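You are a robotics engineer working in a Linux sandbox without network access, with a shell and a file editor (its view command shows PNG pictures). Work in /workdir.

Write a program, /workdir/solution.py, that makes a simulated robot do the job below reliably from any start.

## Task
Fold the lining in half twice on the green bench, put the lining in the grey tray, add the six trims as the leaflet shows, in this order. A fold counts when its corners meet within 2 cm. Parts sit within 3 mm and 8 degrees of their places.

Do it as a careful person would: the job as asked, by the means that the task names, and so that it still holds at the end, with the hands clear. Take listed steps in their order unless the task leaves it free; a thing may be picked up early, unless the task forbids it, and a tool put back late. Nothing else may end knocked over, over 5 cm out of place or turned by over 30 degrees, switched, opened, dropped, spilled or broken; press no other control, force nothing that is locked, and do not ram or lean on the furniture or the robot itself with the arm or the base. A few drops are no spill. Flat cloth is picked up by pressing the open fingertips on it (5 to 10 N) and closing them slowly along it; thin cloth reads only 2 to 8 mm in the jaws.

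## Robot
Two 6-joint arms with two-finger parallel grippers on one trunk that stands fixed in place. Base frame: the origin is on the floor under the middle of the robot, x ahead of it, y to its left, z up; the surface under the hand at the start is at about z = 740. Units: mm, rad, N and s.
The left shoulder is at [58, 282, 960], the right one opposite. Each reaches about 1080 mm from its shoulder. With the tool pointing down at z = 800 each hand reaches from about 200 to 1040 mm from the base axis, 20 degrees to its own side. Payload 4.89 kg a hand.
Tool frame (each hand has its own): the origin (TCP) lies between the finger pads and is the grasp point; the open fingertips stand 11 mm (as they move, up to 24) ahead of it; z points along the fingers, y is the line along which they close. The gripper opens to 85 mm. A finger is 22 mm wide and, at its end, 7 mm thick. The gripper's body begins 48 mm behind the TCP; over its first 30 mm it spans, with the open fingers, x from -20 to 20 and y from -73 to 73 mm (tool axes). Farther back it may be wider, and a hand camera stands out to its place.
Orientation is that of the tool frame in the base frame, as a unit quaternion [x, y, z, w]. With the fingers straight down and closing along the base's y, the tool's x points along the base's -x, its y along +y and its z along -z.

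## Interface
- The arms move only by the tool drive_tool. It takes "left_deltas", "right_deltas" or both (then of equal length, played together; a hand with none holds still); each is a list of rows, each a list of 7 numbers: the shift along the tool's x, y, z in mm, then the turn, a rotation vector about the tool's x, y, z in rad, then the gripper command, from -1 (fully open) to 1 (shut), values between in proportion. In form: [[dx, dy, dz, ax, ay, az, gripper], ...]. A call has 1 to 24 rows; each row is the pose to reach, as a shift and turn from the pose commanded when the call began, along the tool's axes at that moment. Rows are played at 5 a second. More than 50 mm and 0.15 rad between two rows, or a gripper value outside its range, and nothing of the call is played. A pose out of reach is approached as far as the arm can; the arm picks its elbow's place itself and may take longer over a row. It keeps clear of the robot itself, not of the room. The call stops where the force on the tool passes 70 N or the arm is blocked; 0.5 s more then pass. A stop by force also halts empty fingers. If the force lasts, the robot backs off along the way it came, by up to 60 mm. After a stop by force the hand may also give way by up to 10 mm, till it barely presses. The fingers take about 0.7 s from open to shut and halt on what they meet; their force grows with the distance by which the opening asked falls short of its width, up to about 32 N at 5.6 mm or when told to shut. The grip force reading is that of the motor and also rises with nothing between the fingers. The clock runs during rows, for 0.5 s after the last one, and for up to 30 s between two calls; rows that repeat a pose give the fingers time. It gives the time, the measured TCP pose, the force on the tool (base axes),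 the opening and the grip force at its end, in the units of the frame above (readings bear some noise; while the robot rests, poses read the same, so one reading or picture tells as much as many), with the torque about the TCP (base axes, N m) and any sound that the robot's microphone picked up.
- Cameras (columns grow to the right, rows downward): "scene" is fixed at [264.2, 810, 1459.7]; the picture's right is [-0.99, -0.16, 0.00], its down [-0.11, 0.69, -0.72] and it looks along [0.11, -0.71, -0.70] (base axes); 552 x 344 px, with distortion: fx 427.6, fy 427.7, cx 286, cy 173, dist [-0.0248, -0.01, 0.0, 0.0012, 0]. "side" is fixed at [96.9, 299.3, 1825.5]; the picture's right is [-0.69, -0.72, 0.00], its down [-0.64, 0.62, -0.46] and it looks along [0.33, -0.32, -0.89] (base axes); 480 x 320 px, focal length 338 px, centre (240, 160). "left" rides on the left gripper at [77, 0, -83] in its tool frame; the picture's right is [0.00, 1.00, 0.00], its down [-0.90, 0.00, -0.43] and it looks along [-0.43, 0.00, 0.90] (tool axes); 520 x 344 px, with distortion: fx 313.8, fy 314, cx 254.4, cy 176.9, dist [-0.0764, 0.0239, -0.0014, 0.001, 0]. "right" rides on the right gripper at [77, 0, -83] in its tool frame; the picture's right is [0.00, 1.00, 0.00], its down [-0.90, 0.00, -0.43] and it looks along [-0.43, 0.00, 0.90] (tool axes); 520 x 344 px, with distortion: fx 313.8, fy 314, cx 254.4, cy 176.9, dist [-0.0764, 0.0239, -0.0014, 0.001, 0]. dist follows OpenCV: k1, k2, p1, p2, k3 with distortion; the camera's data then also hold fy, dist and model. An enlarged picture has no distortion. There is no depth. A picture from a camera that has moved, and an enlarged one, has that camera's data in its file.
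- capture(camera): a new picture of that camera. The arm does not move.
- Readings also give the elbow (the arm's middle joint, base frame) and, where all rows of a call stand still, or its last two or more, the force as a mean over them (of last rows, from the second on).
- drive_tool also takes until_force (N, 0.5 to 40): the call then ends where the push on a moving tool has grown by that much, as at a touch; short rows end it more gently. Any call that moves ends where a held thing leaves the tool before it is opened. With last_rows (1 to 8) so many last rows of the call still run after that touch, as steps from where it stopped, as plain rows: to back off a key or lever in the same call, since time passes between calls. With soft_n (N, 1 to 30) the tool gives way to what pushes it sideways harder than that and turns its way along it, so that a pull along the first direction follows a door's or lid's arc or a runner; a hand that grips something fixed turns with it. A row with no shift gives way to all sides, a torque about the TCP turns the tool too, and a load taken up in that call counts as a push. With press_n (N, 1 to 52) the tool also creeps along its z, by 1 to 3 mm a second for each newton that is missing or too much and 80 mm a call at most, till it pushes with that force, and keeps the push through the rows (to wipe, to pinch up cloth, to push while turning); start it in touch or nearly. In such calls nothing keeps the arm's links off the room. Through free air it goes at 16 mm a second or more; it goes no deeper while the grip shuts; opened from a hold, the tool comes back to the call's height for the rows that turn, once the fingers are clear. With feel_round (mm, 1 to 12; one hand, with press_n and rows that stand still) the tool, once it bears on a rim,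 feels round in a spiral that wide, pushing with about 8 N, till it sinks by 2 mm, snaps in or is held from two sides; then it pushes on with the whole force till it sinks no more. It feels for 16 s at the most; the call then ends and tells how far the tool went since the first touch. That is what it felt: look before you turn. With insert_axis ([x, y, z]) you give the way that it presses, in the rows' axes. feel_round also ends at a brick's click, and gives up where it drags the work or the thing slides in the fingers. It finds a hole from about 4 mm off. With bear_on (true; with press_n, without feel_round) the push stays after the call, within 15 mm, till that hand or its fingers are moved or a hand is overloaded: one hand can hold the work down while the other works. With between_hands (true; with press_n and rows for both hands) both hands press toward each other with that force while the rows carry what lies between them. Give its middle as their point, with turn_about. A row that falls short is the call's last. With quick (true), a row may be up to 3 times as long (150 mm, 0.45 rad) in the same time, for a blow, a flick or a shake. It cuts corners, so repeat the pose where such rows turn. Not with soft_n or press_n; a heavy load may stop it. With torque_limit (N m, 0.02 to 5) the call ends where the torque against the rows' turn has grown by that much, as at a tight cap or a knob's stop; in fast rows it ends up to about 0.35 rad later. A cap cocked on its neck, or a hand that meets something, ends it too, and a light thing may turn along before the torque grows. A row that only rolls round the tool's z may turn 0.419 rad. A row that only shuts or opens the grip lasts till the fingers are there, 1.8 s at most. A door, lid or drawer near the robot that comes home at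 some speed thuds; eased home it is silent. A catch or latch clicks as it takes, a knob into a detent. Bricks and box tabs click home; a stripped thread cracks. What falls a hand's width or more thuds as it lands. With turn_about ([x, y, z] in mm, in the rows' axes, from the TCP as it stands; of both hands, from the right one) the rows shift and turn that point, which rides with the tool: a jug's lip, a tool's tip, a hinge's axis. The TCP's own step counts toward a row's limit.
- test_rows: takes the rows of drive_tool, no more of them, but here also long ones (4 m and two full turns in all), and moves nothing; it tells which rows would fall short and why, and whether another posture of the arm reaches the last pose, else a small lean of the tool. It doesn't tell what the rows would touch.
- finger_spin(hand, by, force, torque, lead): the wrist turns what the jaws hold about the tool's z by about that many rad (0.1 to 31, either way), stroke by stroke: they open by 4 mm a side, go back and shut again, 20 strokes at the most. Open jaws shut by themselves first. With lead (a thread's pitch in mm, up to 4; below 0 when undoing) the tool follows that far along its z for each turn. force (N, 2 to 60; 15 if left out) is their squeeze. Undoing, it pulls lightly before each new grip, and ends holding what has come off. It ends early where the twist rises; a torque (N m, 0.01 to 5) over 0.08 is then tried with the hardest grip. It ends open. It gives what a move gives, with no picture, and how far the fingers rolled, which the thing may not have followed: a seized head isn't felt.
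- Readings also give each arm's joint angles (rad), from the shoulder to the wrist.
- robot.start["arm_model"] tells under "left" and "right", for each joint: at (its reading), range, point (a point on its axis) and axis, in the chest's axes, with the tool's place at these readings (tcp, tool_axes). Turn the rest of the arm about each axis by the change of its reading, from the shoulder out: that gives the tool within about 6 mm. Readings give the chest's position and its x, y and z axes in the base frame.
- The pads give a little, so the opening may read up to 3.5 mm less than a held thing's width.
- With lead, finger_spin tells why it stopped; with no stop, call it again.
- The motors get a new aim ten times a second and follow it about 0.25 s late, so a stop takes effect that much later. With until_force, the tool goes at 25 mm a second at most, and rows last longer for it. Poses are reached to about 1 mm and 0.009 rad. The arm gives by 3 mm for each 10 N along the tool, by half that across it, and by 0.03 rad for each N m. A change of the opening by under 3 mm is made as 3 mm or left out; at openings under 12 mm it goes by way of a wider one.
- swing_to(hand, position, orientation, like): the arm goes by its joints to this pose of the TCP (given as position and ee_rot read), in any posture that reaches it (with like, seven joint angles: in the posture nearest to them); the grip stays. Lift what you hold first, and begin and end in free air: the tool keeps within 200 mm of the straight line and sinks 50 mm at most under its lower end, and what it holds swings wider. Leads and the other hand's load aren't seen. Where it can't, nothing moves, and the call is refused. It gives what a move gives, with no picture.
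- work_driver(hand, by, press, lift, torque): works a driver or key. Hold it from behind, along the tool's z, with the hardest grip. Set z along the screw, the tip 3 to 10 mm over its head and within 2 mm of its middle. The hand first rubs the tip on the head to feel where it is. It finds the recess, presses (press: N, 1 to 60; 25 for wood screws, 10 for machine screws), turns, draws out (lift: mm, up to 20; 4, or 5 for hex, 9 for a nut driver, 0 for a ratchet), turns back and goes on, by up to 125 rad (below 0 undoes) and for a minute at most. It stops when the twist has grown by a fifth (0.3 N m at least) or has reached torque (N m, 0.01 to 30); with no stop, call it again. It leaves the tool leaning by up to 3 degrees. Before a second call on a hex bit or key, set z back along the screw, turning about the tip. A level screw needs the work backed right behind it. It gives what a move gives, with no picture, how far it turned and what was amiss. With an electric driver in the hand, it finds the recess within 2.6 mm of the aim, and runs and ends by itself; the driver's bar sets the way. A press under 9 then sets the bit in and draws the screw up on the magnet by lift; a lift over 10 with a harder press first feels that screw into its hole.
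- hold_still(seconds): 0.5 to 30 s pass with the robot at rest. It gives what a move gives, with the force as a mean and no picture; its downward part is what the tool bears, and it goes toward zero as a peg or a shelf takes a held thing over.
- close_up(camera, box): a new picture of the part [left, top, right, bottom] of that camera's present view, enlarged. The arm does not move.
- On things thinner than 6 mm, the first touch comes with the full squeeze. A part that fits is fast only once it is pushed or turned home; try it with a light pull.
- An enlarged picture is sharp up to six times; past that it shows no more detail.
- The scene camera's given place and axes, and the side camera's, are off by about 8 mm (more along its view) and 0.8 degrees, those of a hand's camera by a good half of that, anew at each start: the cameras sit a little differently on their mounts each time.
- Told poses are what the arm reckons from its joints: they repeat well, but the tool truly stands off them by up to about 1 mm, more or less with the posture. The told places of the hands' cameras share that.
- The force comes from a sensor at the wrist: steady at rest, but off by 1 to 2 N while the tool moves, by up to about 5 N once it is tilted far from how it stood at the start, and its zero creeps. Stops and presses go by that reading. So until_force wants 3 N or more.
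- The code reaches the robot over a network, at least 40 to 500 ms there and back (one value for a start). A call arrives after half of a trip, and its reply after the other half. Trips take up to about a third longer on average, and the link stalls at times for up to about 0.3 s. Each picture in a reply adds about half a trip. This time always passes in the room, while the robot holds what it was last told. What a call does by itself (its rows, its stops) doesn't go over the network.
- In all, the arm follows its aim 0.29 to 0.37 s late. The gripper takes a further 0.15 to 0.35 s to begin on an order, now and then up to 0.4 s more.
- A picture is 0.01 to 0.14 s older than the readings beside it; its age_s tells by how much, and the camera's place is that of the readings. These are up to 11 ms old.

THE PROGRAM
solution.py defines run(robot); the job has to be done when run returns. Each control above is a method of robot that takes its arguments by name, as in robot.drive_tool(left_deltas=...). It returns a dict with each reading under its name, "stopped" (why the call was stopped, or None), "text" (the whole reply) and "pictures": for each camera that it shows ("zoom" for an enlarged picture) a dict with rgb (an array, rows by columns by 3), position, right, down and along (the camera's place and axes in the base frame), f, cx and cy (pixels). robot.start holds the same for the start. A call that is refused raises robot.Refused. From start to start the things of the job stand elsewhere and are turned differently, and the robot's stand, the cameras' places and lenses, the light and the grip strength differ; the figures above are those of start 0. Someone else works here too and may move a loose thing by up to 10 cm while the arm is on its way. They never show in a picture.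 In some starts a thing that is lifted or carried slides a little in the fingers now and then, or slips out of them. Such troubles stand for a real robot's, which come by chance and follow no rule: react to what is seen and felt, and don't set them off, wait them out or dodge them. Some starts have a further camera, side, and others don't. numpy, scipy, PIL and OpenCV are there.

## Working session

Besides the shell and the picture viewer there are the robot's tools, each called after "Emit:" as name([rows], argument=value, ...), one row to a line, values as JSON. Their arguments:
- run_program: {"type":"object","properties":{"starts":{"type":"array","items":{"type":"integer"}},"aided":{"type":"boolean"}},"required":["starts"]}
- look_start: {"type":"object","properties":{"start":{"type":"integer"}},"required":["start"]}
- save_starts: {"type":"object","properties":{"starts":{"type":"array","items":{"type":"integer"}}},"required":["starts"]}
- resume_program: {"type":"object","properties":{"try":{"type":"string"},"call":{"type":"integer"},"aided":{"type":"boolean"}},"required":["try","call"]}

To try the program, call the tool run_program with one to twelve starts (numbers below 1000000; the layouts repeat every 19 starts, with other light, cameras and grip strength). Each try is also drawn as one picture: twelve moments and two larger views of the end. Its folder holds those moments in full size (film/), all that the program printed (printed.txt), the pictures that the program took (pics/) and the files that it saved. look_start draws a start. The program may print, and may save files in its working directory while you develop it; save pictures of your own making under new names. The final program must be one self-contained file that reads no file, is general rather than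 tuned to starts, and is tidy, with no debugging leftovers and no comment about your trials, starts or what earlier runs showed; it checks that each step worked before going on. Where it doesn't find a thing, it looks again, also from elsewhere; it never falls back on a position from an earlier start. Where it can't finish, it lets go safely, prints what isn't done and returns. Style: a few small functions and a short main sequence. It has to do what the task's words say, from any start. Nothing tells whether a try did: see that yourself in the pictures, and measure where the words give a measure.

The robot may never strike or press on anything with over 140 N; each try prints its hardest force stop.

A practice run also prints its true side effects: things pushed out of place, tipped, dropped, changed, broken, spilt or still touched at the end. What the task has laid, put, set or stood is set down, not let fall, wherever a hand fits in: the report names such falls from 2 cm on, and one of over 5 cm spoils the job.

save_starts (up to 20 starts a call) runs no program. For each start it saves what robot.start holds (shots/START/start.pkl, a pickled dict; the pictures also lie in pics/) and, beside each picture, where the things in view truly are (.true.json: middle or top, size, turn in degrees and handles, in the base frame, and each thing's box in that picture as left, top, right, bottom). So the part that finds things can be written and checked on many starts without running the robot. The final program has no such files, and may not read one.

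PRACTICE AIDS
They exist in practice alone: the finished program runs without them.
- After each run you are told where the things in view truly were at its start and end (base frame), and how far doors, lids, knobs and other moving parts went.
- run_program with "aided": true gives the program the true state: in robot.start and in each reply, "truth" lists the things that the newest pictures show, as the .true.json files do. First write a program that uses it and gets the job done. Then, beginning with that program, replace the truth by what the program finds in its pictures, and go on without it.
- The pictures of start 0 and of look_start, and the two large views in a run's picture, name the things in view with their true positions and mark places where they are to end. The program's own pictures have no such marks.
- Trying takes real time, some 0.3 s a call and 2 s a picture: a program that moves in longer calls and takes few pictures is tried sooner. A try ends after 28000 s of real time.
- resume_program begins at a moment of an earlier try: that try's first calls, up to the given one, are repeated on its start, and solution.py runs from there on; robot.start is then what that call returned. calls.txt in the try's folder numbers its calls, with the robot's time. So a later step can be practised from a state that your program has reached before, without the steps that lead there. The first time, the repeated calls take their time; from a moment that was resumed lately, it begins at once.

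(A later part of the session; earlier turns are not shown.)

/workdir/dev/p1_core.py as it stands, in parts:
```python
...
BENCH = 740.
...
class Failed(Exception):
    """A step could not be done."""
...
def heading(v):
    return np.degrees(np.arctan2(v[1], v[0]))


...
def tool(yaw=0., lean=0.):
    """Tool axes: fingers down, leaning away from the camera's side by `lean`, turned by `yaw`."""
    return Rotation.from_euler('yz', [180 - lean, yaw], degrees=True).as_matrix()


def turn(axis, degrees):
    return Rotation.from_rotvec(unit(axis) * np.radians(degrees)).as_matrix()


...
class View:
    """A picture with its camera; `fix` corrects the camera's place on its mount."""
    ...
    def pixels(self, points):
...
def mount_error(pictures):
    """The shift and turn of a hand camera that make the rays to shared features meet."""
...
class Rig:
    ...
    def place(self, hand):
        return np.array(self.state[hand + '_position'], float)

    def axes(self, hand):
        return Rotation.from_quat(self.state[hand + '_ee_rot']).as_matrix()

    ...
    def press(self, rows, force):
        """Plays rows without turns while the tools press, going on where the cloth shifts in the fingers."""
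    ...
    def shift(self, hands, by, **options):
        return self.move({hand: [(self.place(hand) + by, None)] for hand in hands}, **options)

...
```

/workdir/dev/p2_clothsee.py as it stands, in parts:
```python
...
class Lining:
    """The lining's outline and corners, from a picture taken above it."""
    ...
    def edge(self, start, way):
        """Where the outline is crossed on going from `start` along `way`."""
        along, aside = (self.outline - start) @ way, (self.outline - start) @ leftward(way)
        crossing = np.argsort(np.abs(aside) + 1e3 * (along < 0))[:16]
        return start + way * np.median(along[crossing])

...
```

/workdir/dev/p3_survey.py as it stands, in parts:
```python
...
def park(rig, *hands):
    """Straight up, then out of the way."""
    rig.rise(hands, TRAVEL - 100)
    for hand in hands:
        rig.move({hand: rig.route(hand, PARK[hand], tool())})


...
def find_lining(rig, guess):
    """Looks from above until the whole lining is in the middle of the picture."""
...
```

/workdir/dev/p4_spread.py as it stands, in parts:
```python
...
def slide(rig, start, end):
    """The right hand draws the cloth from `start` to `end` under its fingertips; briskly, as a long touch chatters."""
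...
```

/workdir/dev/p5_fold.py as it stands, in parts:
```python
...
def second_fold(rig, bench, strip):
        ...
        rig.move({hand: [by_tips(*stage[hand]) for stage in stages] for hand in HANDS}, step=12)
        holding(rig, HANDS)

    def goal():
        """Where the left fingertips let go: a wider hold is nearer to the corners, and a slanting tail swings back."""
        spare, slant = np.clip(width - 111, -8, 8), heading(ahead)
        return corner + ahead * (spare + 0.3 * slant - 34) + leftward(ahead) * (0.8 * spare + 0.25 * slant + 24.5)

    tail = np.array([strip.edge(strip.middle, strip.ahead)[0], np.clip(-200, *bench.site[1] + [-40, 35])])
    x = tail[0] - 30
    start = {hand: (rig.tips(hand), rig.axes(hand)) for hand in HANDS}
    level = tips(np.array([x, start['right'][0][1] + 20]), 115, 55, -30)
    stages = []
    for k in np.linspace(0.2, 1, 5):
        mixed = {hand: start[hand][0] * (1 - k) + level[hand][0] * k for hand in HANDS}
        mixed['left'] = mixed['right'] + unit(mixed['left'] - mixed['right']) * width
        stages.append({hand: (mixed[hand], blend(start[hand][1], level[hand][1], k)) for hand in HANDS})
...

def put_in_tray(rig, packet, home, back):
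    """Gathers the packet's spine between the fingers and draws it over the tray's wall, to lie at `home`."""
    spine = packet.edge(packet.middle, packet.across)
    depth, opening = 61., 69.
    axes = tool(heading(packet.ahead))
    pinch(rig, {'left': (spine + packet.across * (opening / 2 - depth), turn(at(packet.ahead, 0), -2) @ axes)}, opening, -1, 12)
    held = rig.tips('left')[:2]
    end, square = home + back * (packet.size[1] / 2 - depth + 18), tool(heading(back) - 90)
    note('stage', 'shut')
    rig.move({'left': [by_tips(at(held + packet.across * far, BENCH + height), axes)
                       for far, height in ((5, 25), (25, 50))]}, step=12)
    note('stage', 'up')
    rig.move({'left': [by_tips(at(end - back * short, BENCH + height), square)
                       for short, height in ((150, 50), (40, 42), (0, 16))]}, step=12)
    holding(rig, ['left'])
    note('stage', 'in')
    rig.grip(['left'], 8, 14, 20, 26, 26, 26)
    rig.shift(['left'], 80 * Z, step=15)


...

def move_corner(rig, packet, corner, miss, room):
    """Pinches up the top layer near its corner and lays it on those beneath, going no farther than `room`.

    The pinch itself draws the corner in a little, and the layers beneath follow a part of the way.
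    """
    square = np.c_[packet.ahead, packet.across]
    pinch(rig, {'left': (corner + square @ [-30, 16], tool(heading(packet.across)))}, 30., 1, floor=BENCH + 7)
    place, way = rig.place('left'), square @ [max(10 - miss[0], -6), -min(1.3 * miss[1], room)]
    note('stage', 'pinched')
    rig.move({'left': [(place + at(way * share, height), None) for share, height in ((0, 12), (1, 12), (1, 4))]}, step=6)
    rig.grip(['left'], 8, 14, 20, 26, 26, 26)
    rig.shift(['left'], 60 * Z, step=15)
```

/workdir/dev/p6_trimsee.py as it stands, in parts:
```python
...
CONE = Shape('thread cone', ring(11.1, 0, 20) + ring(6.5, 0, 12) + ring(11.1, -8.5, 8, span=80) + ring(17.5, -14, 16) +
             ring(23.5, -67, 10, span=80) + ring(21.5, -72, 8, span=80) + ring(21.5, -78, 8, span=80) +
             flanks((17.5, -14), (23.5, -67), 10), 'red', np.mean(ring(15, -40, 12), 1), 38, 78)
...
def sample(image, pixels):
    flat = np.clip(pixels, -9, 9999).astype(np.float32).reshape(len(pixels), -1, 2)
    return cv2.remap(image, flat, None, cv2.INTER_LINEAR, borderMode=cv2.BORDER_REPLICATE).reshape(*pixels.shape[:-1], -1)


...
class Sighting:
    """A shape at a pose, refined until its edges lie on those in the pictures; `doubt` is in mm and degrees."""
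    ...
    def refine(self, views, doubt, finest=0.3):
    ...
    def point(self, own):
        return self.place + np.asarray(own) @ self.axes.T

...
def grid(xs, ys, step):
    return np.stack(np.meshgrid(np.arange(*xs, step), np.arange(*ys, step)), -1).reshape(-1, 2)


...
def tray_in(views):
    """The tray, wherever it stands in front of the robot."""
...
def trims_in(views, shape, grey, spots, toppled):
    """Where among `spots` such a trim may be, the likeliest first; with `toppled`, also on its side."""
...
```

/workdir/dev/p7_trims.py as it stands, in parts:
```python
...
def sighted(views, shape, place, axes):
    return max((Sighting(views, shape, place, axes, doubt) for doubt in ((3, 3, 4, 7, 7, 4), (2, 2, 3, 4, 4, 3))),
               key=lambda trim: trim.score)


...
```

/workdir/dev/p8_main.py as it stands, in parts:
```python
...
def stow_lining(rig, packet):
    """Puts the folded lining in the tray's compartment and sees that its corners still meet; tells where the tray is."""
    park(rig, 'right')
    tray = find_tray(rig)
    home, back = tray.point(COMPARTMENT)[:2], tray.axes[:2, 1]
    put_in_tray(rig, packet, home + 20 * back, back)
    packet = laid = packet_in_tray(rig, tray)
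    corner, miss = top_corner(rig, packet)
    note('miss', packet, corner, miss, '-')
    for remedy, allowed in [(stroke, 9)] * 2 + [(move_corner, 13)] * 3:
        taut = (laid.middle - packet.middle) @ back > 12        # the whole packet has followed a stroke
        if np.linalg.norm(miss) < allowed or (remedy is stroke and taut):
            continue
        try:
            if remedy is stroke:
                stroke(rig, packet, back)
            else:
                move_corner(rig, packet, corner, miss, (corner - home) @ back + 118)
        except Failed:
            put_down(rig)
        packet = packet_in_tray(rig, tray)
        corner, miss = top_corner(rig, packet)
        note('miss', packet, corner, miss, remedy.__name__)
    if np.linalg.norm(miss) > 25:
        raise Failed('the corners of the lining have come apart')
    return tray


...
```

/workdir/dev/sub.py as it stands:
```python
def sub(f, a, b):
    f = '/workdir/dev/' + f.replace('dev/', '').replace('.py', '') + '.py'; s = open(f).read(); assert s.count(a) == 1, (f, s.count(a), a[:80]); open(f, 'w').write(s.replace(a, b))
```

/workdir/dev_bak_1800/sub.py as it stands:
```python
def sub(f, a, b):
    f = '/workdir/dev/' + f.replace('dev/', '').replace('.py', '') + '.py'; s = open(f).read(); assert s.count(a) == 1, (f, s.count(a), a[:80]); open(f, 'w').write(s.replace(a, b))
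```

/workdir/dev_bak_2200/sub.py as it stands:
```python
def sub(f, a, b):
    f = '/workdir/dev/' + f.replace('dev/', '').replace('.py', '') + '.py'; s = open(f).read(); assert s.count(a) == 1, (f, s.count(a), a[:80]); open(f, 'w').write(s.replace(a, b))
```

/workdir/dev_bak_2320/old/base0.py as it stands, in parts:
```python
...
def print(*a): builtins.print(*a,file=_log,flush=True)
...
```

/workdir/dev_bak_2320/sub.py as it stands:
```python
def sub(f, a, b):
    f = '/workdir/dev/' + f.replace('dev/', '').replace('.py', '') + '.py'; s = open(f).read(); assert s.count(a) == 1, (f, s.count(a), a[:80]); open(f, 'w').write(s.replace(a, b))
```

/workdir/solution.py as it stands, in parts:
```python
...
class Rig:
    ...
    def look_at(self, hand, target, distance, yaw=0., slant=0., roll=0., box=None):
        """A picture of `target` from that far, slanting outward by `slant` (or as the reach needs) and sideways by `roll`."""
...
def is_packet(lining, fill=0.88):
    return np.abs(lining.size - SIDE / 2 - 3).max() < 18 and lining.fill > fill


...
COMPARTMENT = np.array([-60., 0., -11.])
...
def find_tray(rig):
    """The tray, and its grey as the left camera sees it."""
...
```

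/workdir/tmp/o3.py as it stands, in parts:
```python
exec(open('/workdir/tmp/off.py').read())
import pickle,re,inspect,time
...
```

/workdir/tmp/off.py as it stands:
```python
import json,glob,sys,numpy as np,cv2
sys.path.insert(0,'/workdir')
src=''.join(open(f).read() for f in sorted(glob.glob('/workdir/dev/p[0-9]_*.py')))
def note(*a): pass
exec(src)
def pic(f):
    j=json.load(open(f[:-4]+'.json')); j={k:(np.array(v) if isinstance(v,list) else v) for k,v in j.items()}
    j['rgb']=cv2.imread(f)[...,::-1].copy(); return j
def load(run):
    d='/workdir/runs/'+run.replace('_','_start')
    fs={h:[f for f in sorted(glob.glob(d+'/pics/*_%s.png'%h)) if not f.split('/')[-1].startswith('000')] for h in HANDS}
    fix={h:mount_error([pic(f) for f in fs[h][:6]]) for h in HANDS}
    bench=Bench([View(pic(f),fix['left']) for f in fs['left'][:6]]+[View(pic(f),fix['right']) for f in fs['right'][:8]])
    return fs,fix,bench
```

View /workdir/tmp/b.png

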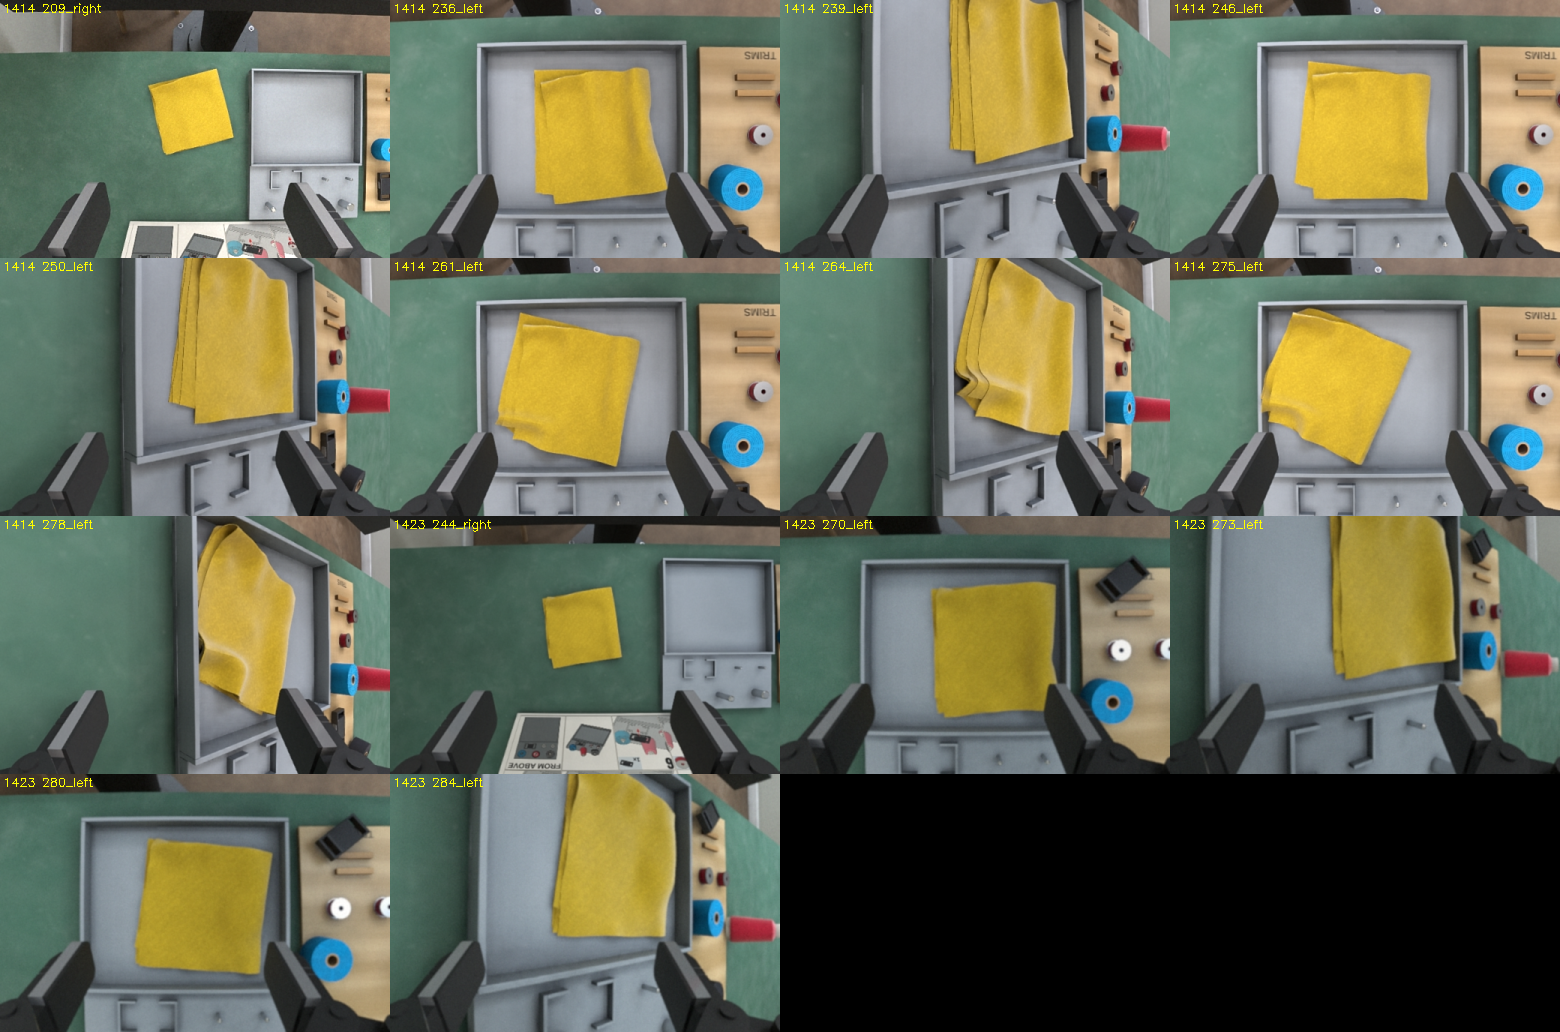

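View /workdir/tmp/a.png

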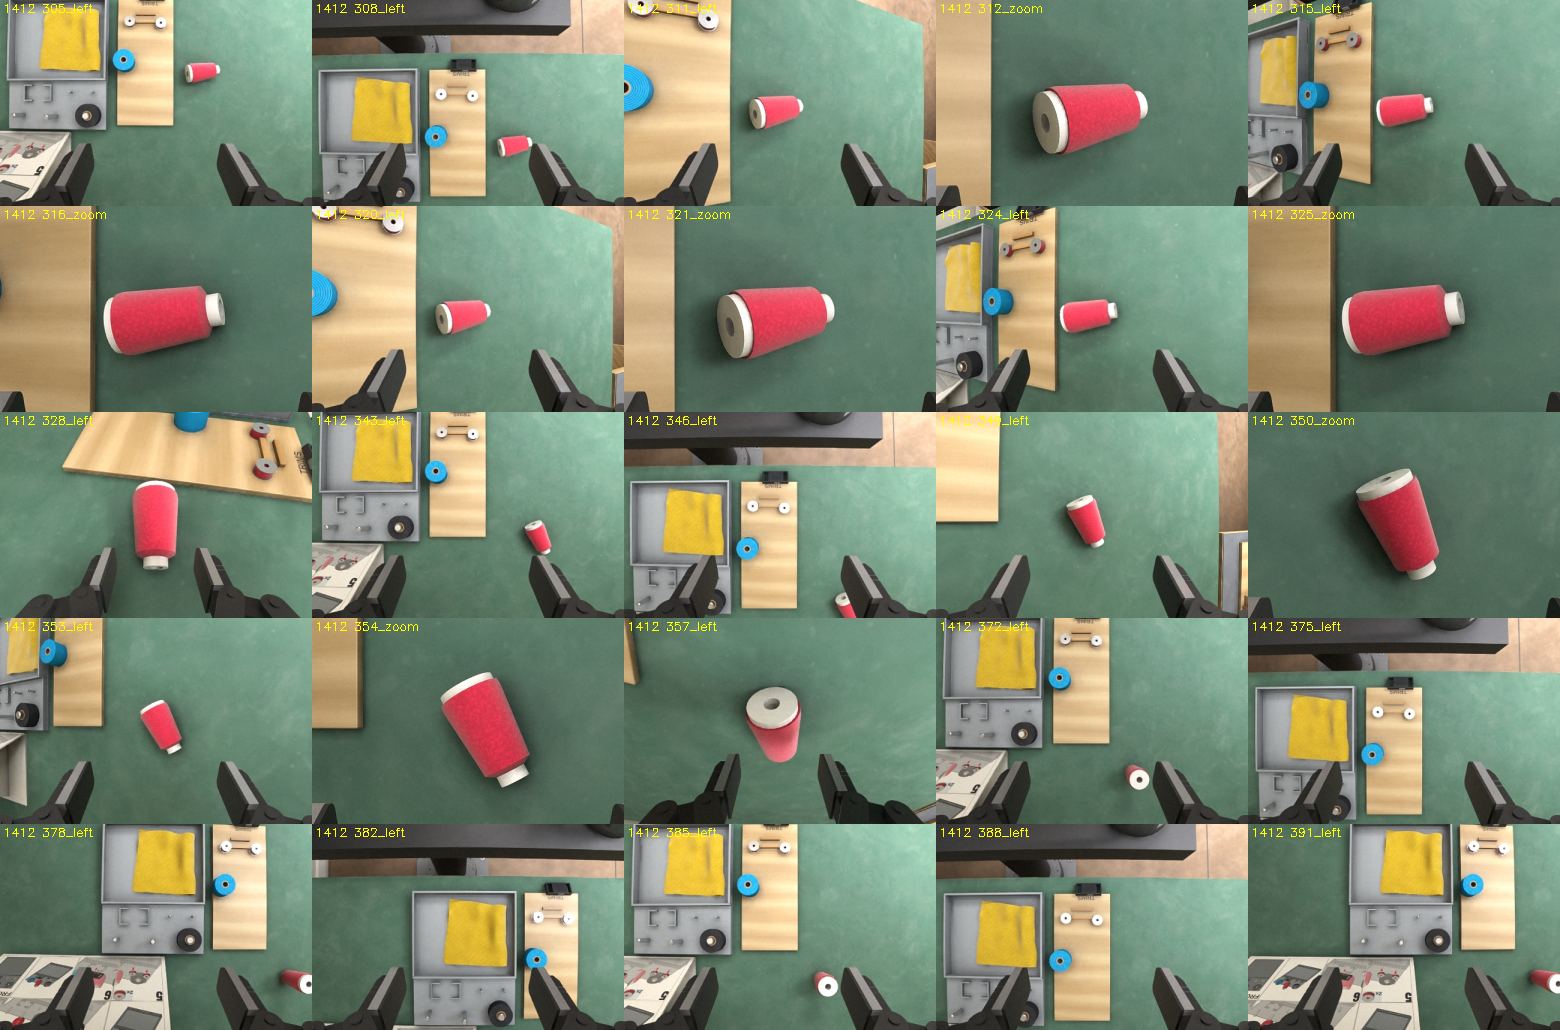

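```bash
cd /workdir; cat > tmp/ed.py <<'EOF'
from sub import sub
sub('p5_fold', "*bench.site[1] + [-40, 35])", "*bench.site[1] + [-40, 20])")
sub('p5_fold', '''def put_in_tray(rig, packet, home, back):''', '''def clear_of_tray(rig, packet, tray):
    """Draws the packet away from the tray until a finger fits between its spine and the wall; tells how it lies then."""
    for _ in range(3):
        back = tray.axes[:2, 1]
        gap = (tray.point([0, -125, 0])[:2] - packet.edge(packet.middle, packet.across)) @ back
        if gap > 29:
            return packet
        park(rig, 'left')
        start = packet.middle - 45 * packet.across
        slide(rig, start, start - (48 - gap) * back)
        packet = find_lining(rig, packet.middle)
        park(rig, 'right')
    raise Failed('the lining lies too near to the tray to be taken')


def put_in_tray(rig, packet, home, back):''')
sub('p8_main', "put_in_tray(rig, packet, home + 20 * back, back)", "put_in_tray(rig, clear_of_tray(rig, packet, tray), home + 20 * back, back)")
sub('p5_fold', '''def move_corner(rig, packet, corner, miss, room):''', '''def move_corner(rig, packet, corner, miss, inset, room):''')
sub('p5_fold', '''square @ [-30, 16], tool(heading(packet.across)))}, 30., 1, floor=BENCH + 7)
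''', '''square @ [-30, inset], tool(heading(packet.across)))}, 30., 1, floor=BENCH + 7)
    if rig.gap('left') > 3.5:       # more layers have come along: stroke them back
        rig.press({'left': [[0, -now / 2, 0, 0, 0, 0, now] for now in (*range(4, 37, 4), 36, 36)]}, 7)
        rig.shift(['left'], 60 * Z, step=15)
        return
''')
sub('p8_main', '''    for remedy, allowed in [(stroke, 9)] * 2 + [(move_corner, 13)] * 3:
''', '''    for attempt, (remedy, allowed) in enumerate([(stroke, 9)] * 2 + [(move_corner, 13)] * 4):
''')
sub('p8_main', "miss, (corner - home)", "miss, 16 + 9 * (attempt % 2), (corner - home)")
sub('p7_trims', '''    return max((Sighting(views, shape, place, axes, doubt) for doubt in ((3, 3, 4, 7, 7, 4), (2, 2, 3, 4, 4, 3))),
               key=lambda trim: trim.score)
''', '''    """The best fit near that pose; a cone that lies on its side is also tried end for end."""
    poses = [(place, axes)]
    if shape is CONE and axes[2, 2] < 0.7:
        poses.append((place - axes[:, 2] * [1, 1, 0] * shape.height, turn(Z, 180) @ axes))
    return max((Sighting(views, shape, *pose, doubt) for pose in poses for doubt in ((3, 3, 4, 7, 7, 4), (2, 2, 3, 4, 4, 3))),
               key=lambda trim: trim.score)
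''')
EOF
PYTHONPATH=dev python3 tmp/ed.py
cat > tmp/t1.py <<'EOF'
exec(open('tmp/off.py').read())
np.set_printoptions(precision=2,suppress=True)
def V(run,n,fix): return View(pic(glob.glob(f'/workdir/runs/102_start{run}/pics/{n:03d}_*.png')[0]),fix)
def fixof(run,h):
    fs=[f for f in sorted(glob.glob(f'/workdir/runs/102_start{run}/pics/*_{h}.png')) if not f.split('/')[-1].startswith('000')]
    return mount_error([pic(f) for f in fs[:6]])
if sys.argv[1]=='cone':
    fx=fixof(1412,'left'); tray=tray_in([V(1412,225,fx)]); plate=V(1412,229,fx); grey=np.median(sample(plate.rgb,plate.pixels(tray.point([[(57,y,0) for y in range(0,120,5)]])))[0],0)
    for a,z in (((305,308),(312,316)),((343,346),(350,354))):
        own=grid((-300,300),(100,460),4); spots=tray.point(np.c_[own,0*own[:,0]])[:,:2]
        for g in trims_in([V(1412,n,fx) for n in a],CONE,grey,spots,True)[:3]:
            zs=[V(1412,n,fx) for n in z]
            o=max((Sighting(zs,CONE,g.place,g.axes,d) for d in ((3,3,4,7,7,4),(2,2,3,4,4,3))),key=lambda t:t.score); t=sighted(zs,CONE,g.place,g.axes)
            print('guess',round(g.score,2),g.middle,g.up,'| old',round(o.score,2),o.up,'| new',round(t.score,2),t.middle,t.up)
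else:
    for run,n,m,k in ((1413,216,220,246),(1414,209,213,236),(1412,221,225,246),(1423,244,248,270)):
        fl,fr=fixof(run,'left'),fixof(run,'right'); p=Lining(V(run,n,fr)); tray=tray_in([V(run,m,fl)])
        gap=(tray.point([0,-125,0])[:2]-p.edge(p.middle,p.across))@tray.axes[:2,1]
        b=tray.place.copy(); tray.refine([V(run,k,fl)],(2,2,0,0,0,0.5))
        print(run,'gap',round(gap),'rot',round(heading(p.ahead)),p.middle,'tray score after',round(tray.score,2),tray.place-b)
EOF
python3 tmp/t1.py cone & python3 tmp/t1.py gap; wait
```

```text
guess 0.43 [440.94 426.73 766.59] [ 0.16 -0.98 -0.15] | old 0.2 [ 0.14 -0.95 -0.27] | new 0.34 [442.34 432.56 760.29] [-0.16  0.98 -0.07]
guess 0.43 [440.74 426.74 766.27] [ 0.16 -0.98 -0.14] | old 0.2 [ 0.14 -0.95 -0.27] | new 0.34 [442.32 431.98 758.4 ] [-0.16  0.98 -0.07]
guess 0.4 [441.12 431.39 761.69] [-0.17  0.98 -0.08] | old 0.34 [-0.16  0.98 -0.07] | new 0.34 [442.31 431.95 758.36] [-0.16  0.98 -0.07]
guess 0.42 [573.54 484.48 778.5 ] [-0.93 -0.34 -0.13] | old 0.28 [-0.9  -0.34  0.29] | new 0.38 [578.66 492.57 759.4 ] [ 0.88  0.47 -0.05]
guess 0.4 [578.08 491.74 761.95] [ 0.89  0.45 -0.06] | old 0.39 [ 0.88  0.47 -0.05] | new 0.39 [578.66 492.57 759.47] [ 0.88  0.47 -0.05]
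guess 0.4 [590.86 495.22 765.6 ] [-0.93 -0.32 -0.18] | old 0.25 [-0.95 -0.23  0.2 ] | new 0.39 [578.66 492.56 759.48] [ 0.88  0.47 -0.05]
1413 gap 17 rot 12 [ 391.95 -182.15] tray score after 0.06 [1.09 6.3  0.  ]
1414 gap 51 rot 14 [ 396.06 -134.29] tray score after 0.6 [0.71 0.1  0.  ]
1412 gap 31 rot 11 [ 397.58 -164.53] tray score after 0.58 [0.79 0.02 0.  ]
1423 gap 96 rot 9 [ 403.93 -132.12] tray score after 0.52 [-0.02  0.04  0.  ]
```

```bash
cd /workdir; cat > tmp/ed.py <<'EOF'
from sub import sub
sub('p8_main', '''    home = tray.point(COMPARTMENT)
    for distance in (300, 380):
        packet = Lining(rig.look_at('left', home, distance), home[2] + 4)
        if packet.area and is_packet(packet, 0.8):
            if np.all(np.abs((packet.outline - home[:2]) @ tray.axes[:2, :2]) < [108, 128]):
                return packet
''', '''    for distance in (300, 380):
        home = tray.point(COMPARTMENT)
        view = rig.look_at('left', home, distance)
        tray.refine([view], (2, 2, 0, 0, 0, 0.5))
        packet = Lining(view, home[2] + 4)
        if tray.score < 0.25:
            vars(tray).update(vars(find_tray(rig)))
        if packet.area and is_packet(packet, 0.8):
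            if np.all(np.abs((packet.outline - tray.point(COMPARTMENT)[:2]) @ tray.axes[:2, :2]) < [108, 128]):
                return packet
''')
sub('p5_fold', '''    for _ in range(3):
        back = tray.axes[:2, 1]
        gap''', '''    back = tray.axes[:2, 1]
    for _ in range(3):
        gap''')
EOF
PYTHONPATH=dev python3 tmp/ed.py; dev/tidy; sed -n '/^def clear_of_tray/,/^def put_in_tray/p;/^def move_corner/,/^# ---/p;/^def packet_in_tray/,/^def run/p' solution.py; awk 'length>130 {print FNR": "$0}' solution.py
```

```text
checked 1552 lines DUPLICATES set()
134:            self.shades[blur] = np.log(cv2.GaussianBlur(self.rgb.astype(np.float32), (0, 0), blur) + 10)
410:        self.shade = np.log(soft[..., :2].sum(-1) + 1)
1065:    red, green, blue = np.moveaxis(np.log((cv2.GaussianBlur(rgb, (0, 0), 1.) + 4.) / (grey + 4)), -1, 0)
1551 solution.py
8fdd9472e705d1d67ce7af021a4fad37  solution.py
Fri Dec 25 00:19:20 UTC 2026
def clear_of_tray(rig, packet, tray):
    """Draws the packet away from the tray until a finger fits between its spine and the wall; tells how it lies then."""
    back = tray.axes[:2, 1]
    for _ in range(3):
        gap = (tray.point([0, -125, 0])[:2] - packet.edge(packet.middle, packet.across)) @ back
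        if gap > 29:
            return packet
        park(rig, 'left')
        start = packet.middle - 45 * packet.across
        slide(rig, start, start - (48 - gap) * back)
        packet = find_lining(rig, packet.middle)
        park(rig, 'right')
    raise Failed('the lining lies too near to the tray to be taken')


def put_in_tray(rig, packet, home, back):
def move_corner(rig, packet, corner, miss, inset, room):
    """Pinches up the top layer near its corner and lays it on those beneath, going no farther than `room`.

    The pinch itself draws the corner in a little, and the layers beneath follow a part of the way.
    """
    square = np.c_[packet.ahead, packet.across]
    pinch(rig, {'left': (corner + square @ [-30, inset], tool(heading(packet.across)))}, 30., 1, floor=BENCH + 7)
    if rig.gap('left') > 3.5:       # more layers have come along: stroke them back
        rig.press({'left': [[0, -now / 2, 0, 0, 0, 0, now] for now in (*range(4, 37, 4), 36, 36)]}, 7)
        rig.shift(['left'], 60 * Z, step=15)
        return
    place, way = rig.place('left'), square @ [max(10 - miss[0], -6), -min(1.3 * miss[1], room)]
    rig.move({'left': [(place + at(way * share, height), None) for share, height in ((0, 12), (1, 12), (1, 4))]}, step=6)
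    rig.grip(['left'], 8, 14, 20, 26, 26, 26)
    rig.shift(['left'], 60 * Z, step=15)


# ---------------------------------------------------------------- seeing the tray and the trims
def packet_in_tray(rig, tray):
    for distance in (300, 380):
        home = tray.point(COMPARTMENT)
        view = rig.look_at('left', home, distance)
        tray.refine([view], (2, 2, 0, 0, 0, 0.5))
        packet = Lining(view, home[2] + 4)
        if tray.score < 0.25:
            vars(tray).update(vars(find_tray(rig)))
        if packet.area and is_packet(packet, 0.8):
            if np.all(np.abs((packet.outline - tray.point(COMPARTMENT)[:2]) @ tray.axes[:2, :2]) < [108, 128]):
                return packet
    raise Failed('the lining does not lie folded in the tray')


def stow_lining(rig, packet):
    """Puts the folded lining in the tray's compartment and sees that its corners still meet; tells where the tray is."""
    park(rig, 'right')
    tray = find_tray(rig)
    home, back = tray.point(COMPARTMENT)[:2], tray.axes[:2, 1]
    put_in_tray(rig, clear_of_tray(rig, packet, tray), home + 20 * back, back)
    packet = laid = packet_in_tray(rig, tray)
    corner, miss = top_corner(rig, packet)
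    for attempt, (remedy, allowed) in enumerate([(stroke, 9)] * 2 + [(move_corner, 13)] * 4):
        taut = (laid.middle - packet.middle) @ back > 12        # the whole packet has followed a stroke
        if np.linalg.norm(miss) < allowed or (remedy is stroke and taut):
            continue
        try:
            if remedy is stroke:
                stroke(rig, packet, back)
            else:
                move_corner(rig, packet, corner, miss, 16 + 9 * (attempt % 2), (corner - home) @ back + 118)
        except Failed:
            put_down(rig)
        packet = packet_in_tray(rig, tray)
        corner, miss = top_corner(rig, packet)
    if np.linalg.norm(miss) > 25:
        raise Failed('the corners of the lining have come apart')
    return tray


def run(robot):
```

```bash
cd /workdir; sed -i 's/if gap > 29:/if gap > 26:/' dev/p5_fold.py; dev/tidy | tail -3; cp solution.py tmp/solution_103.py
```

```text
1551 solution.py
e29d9d705b6e64247416419d4e66a354  solution.py
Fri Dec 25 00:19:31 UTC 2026
```

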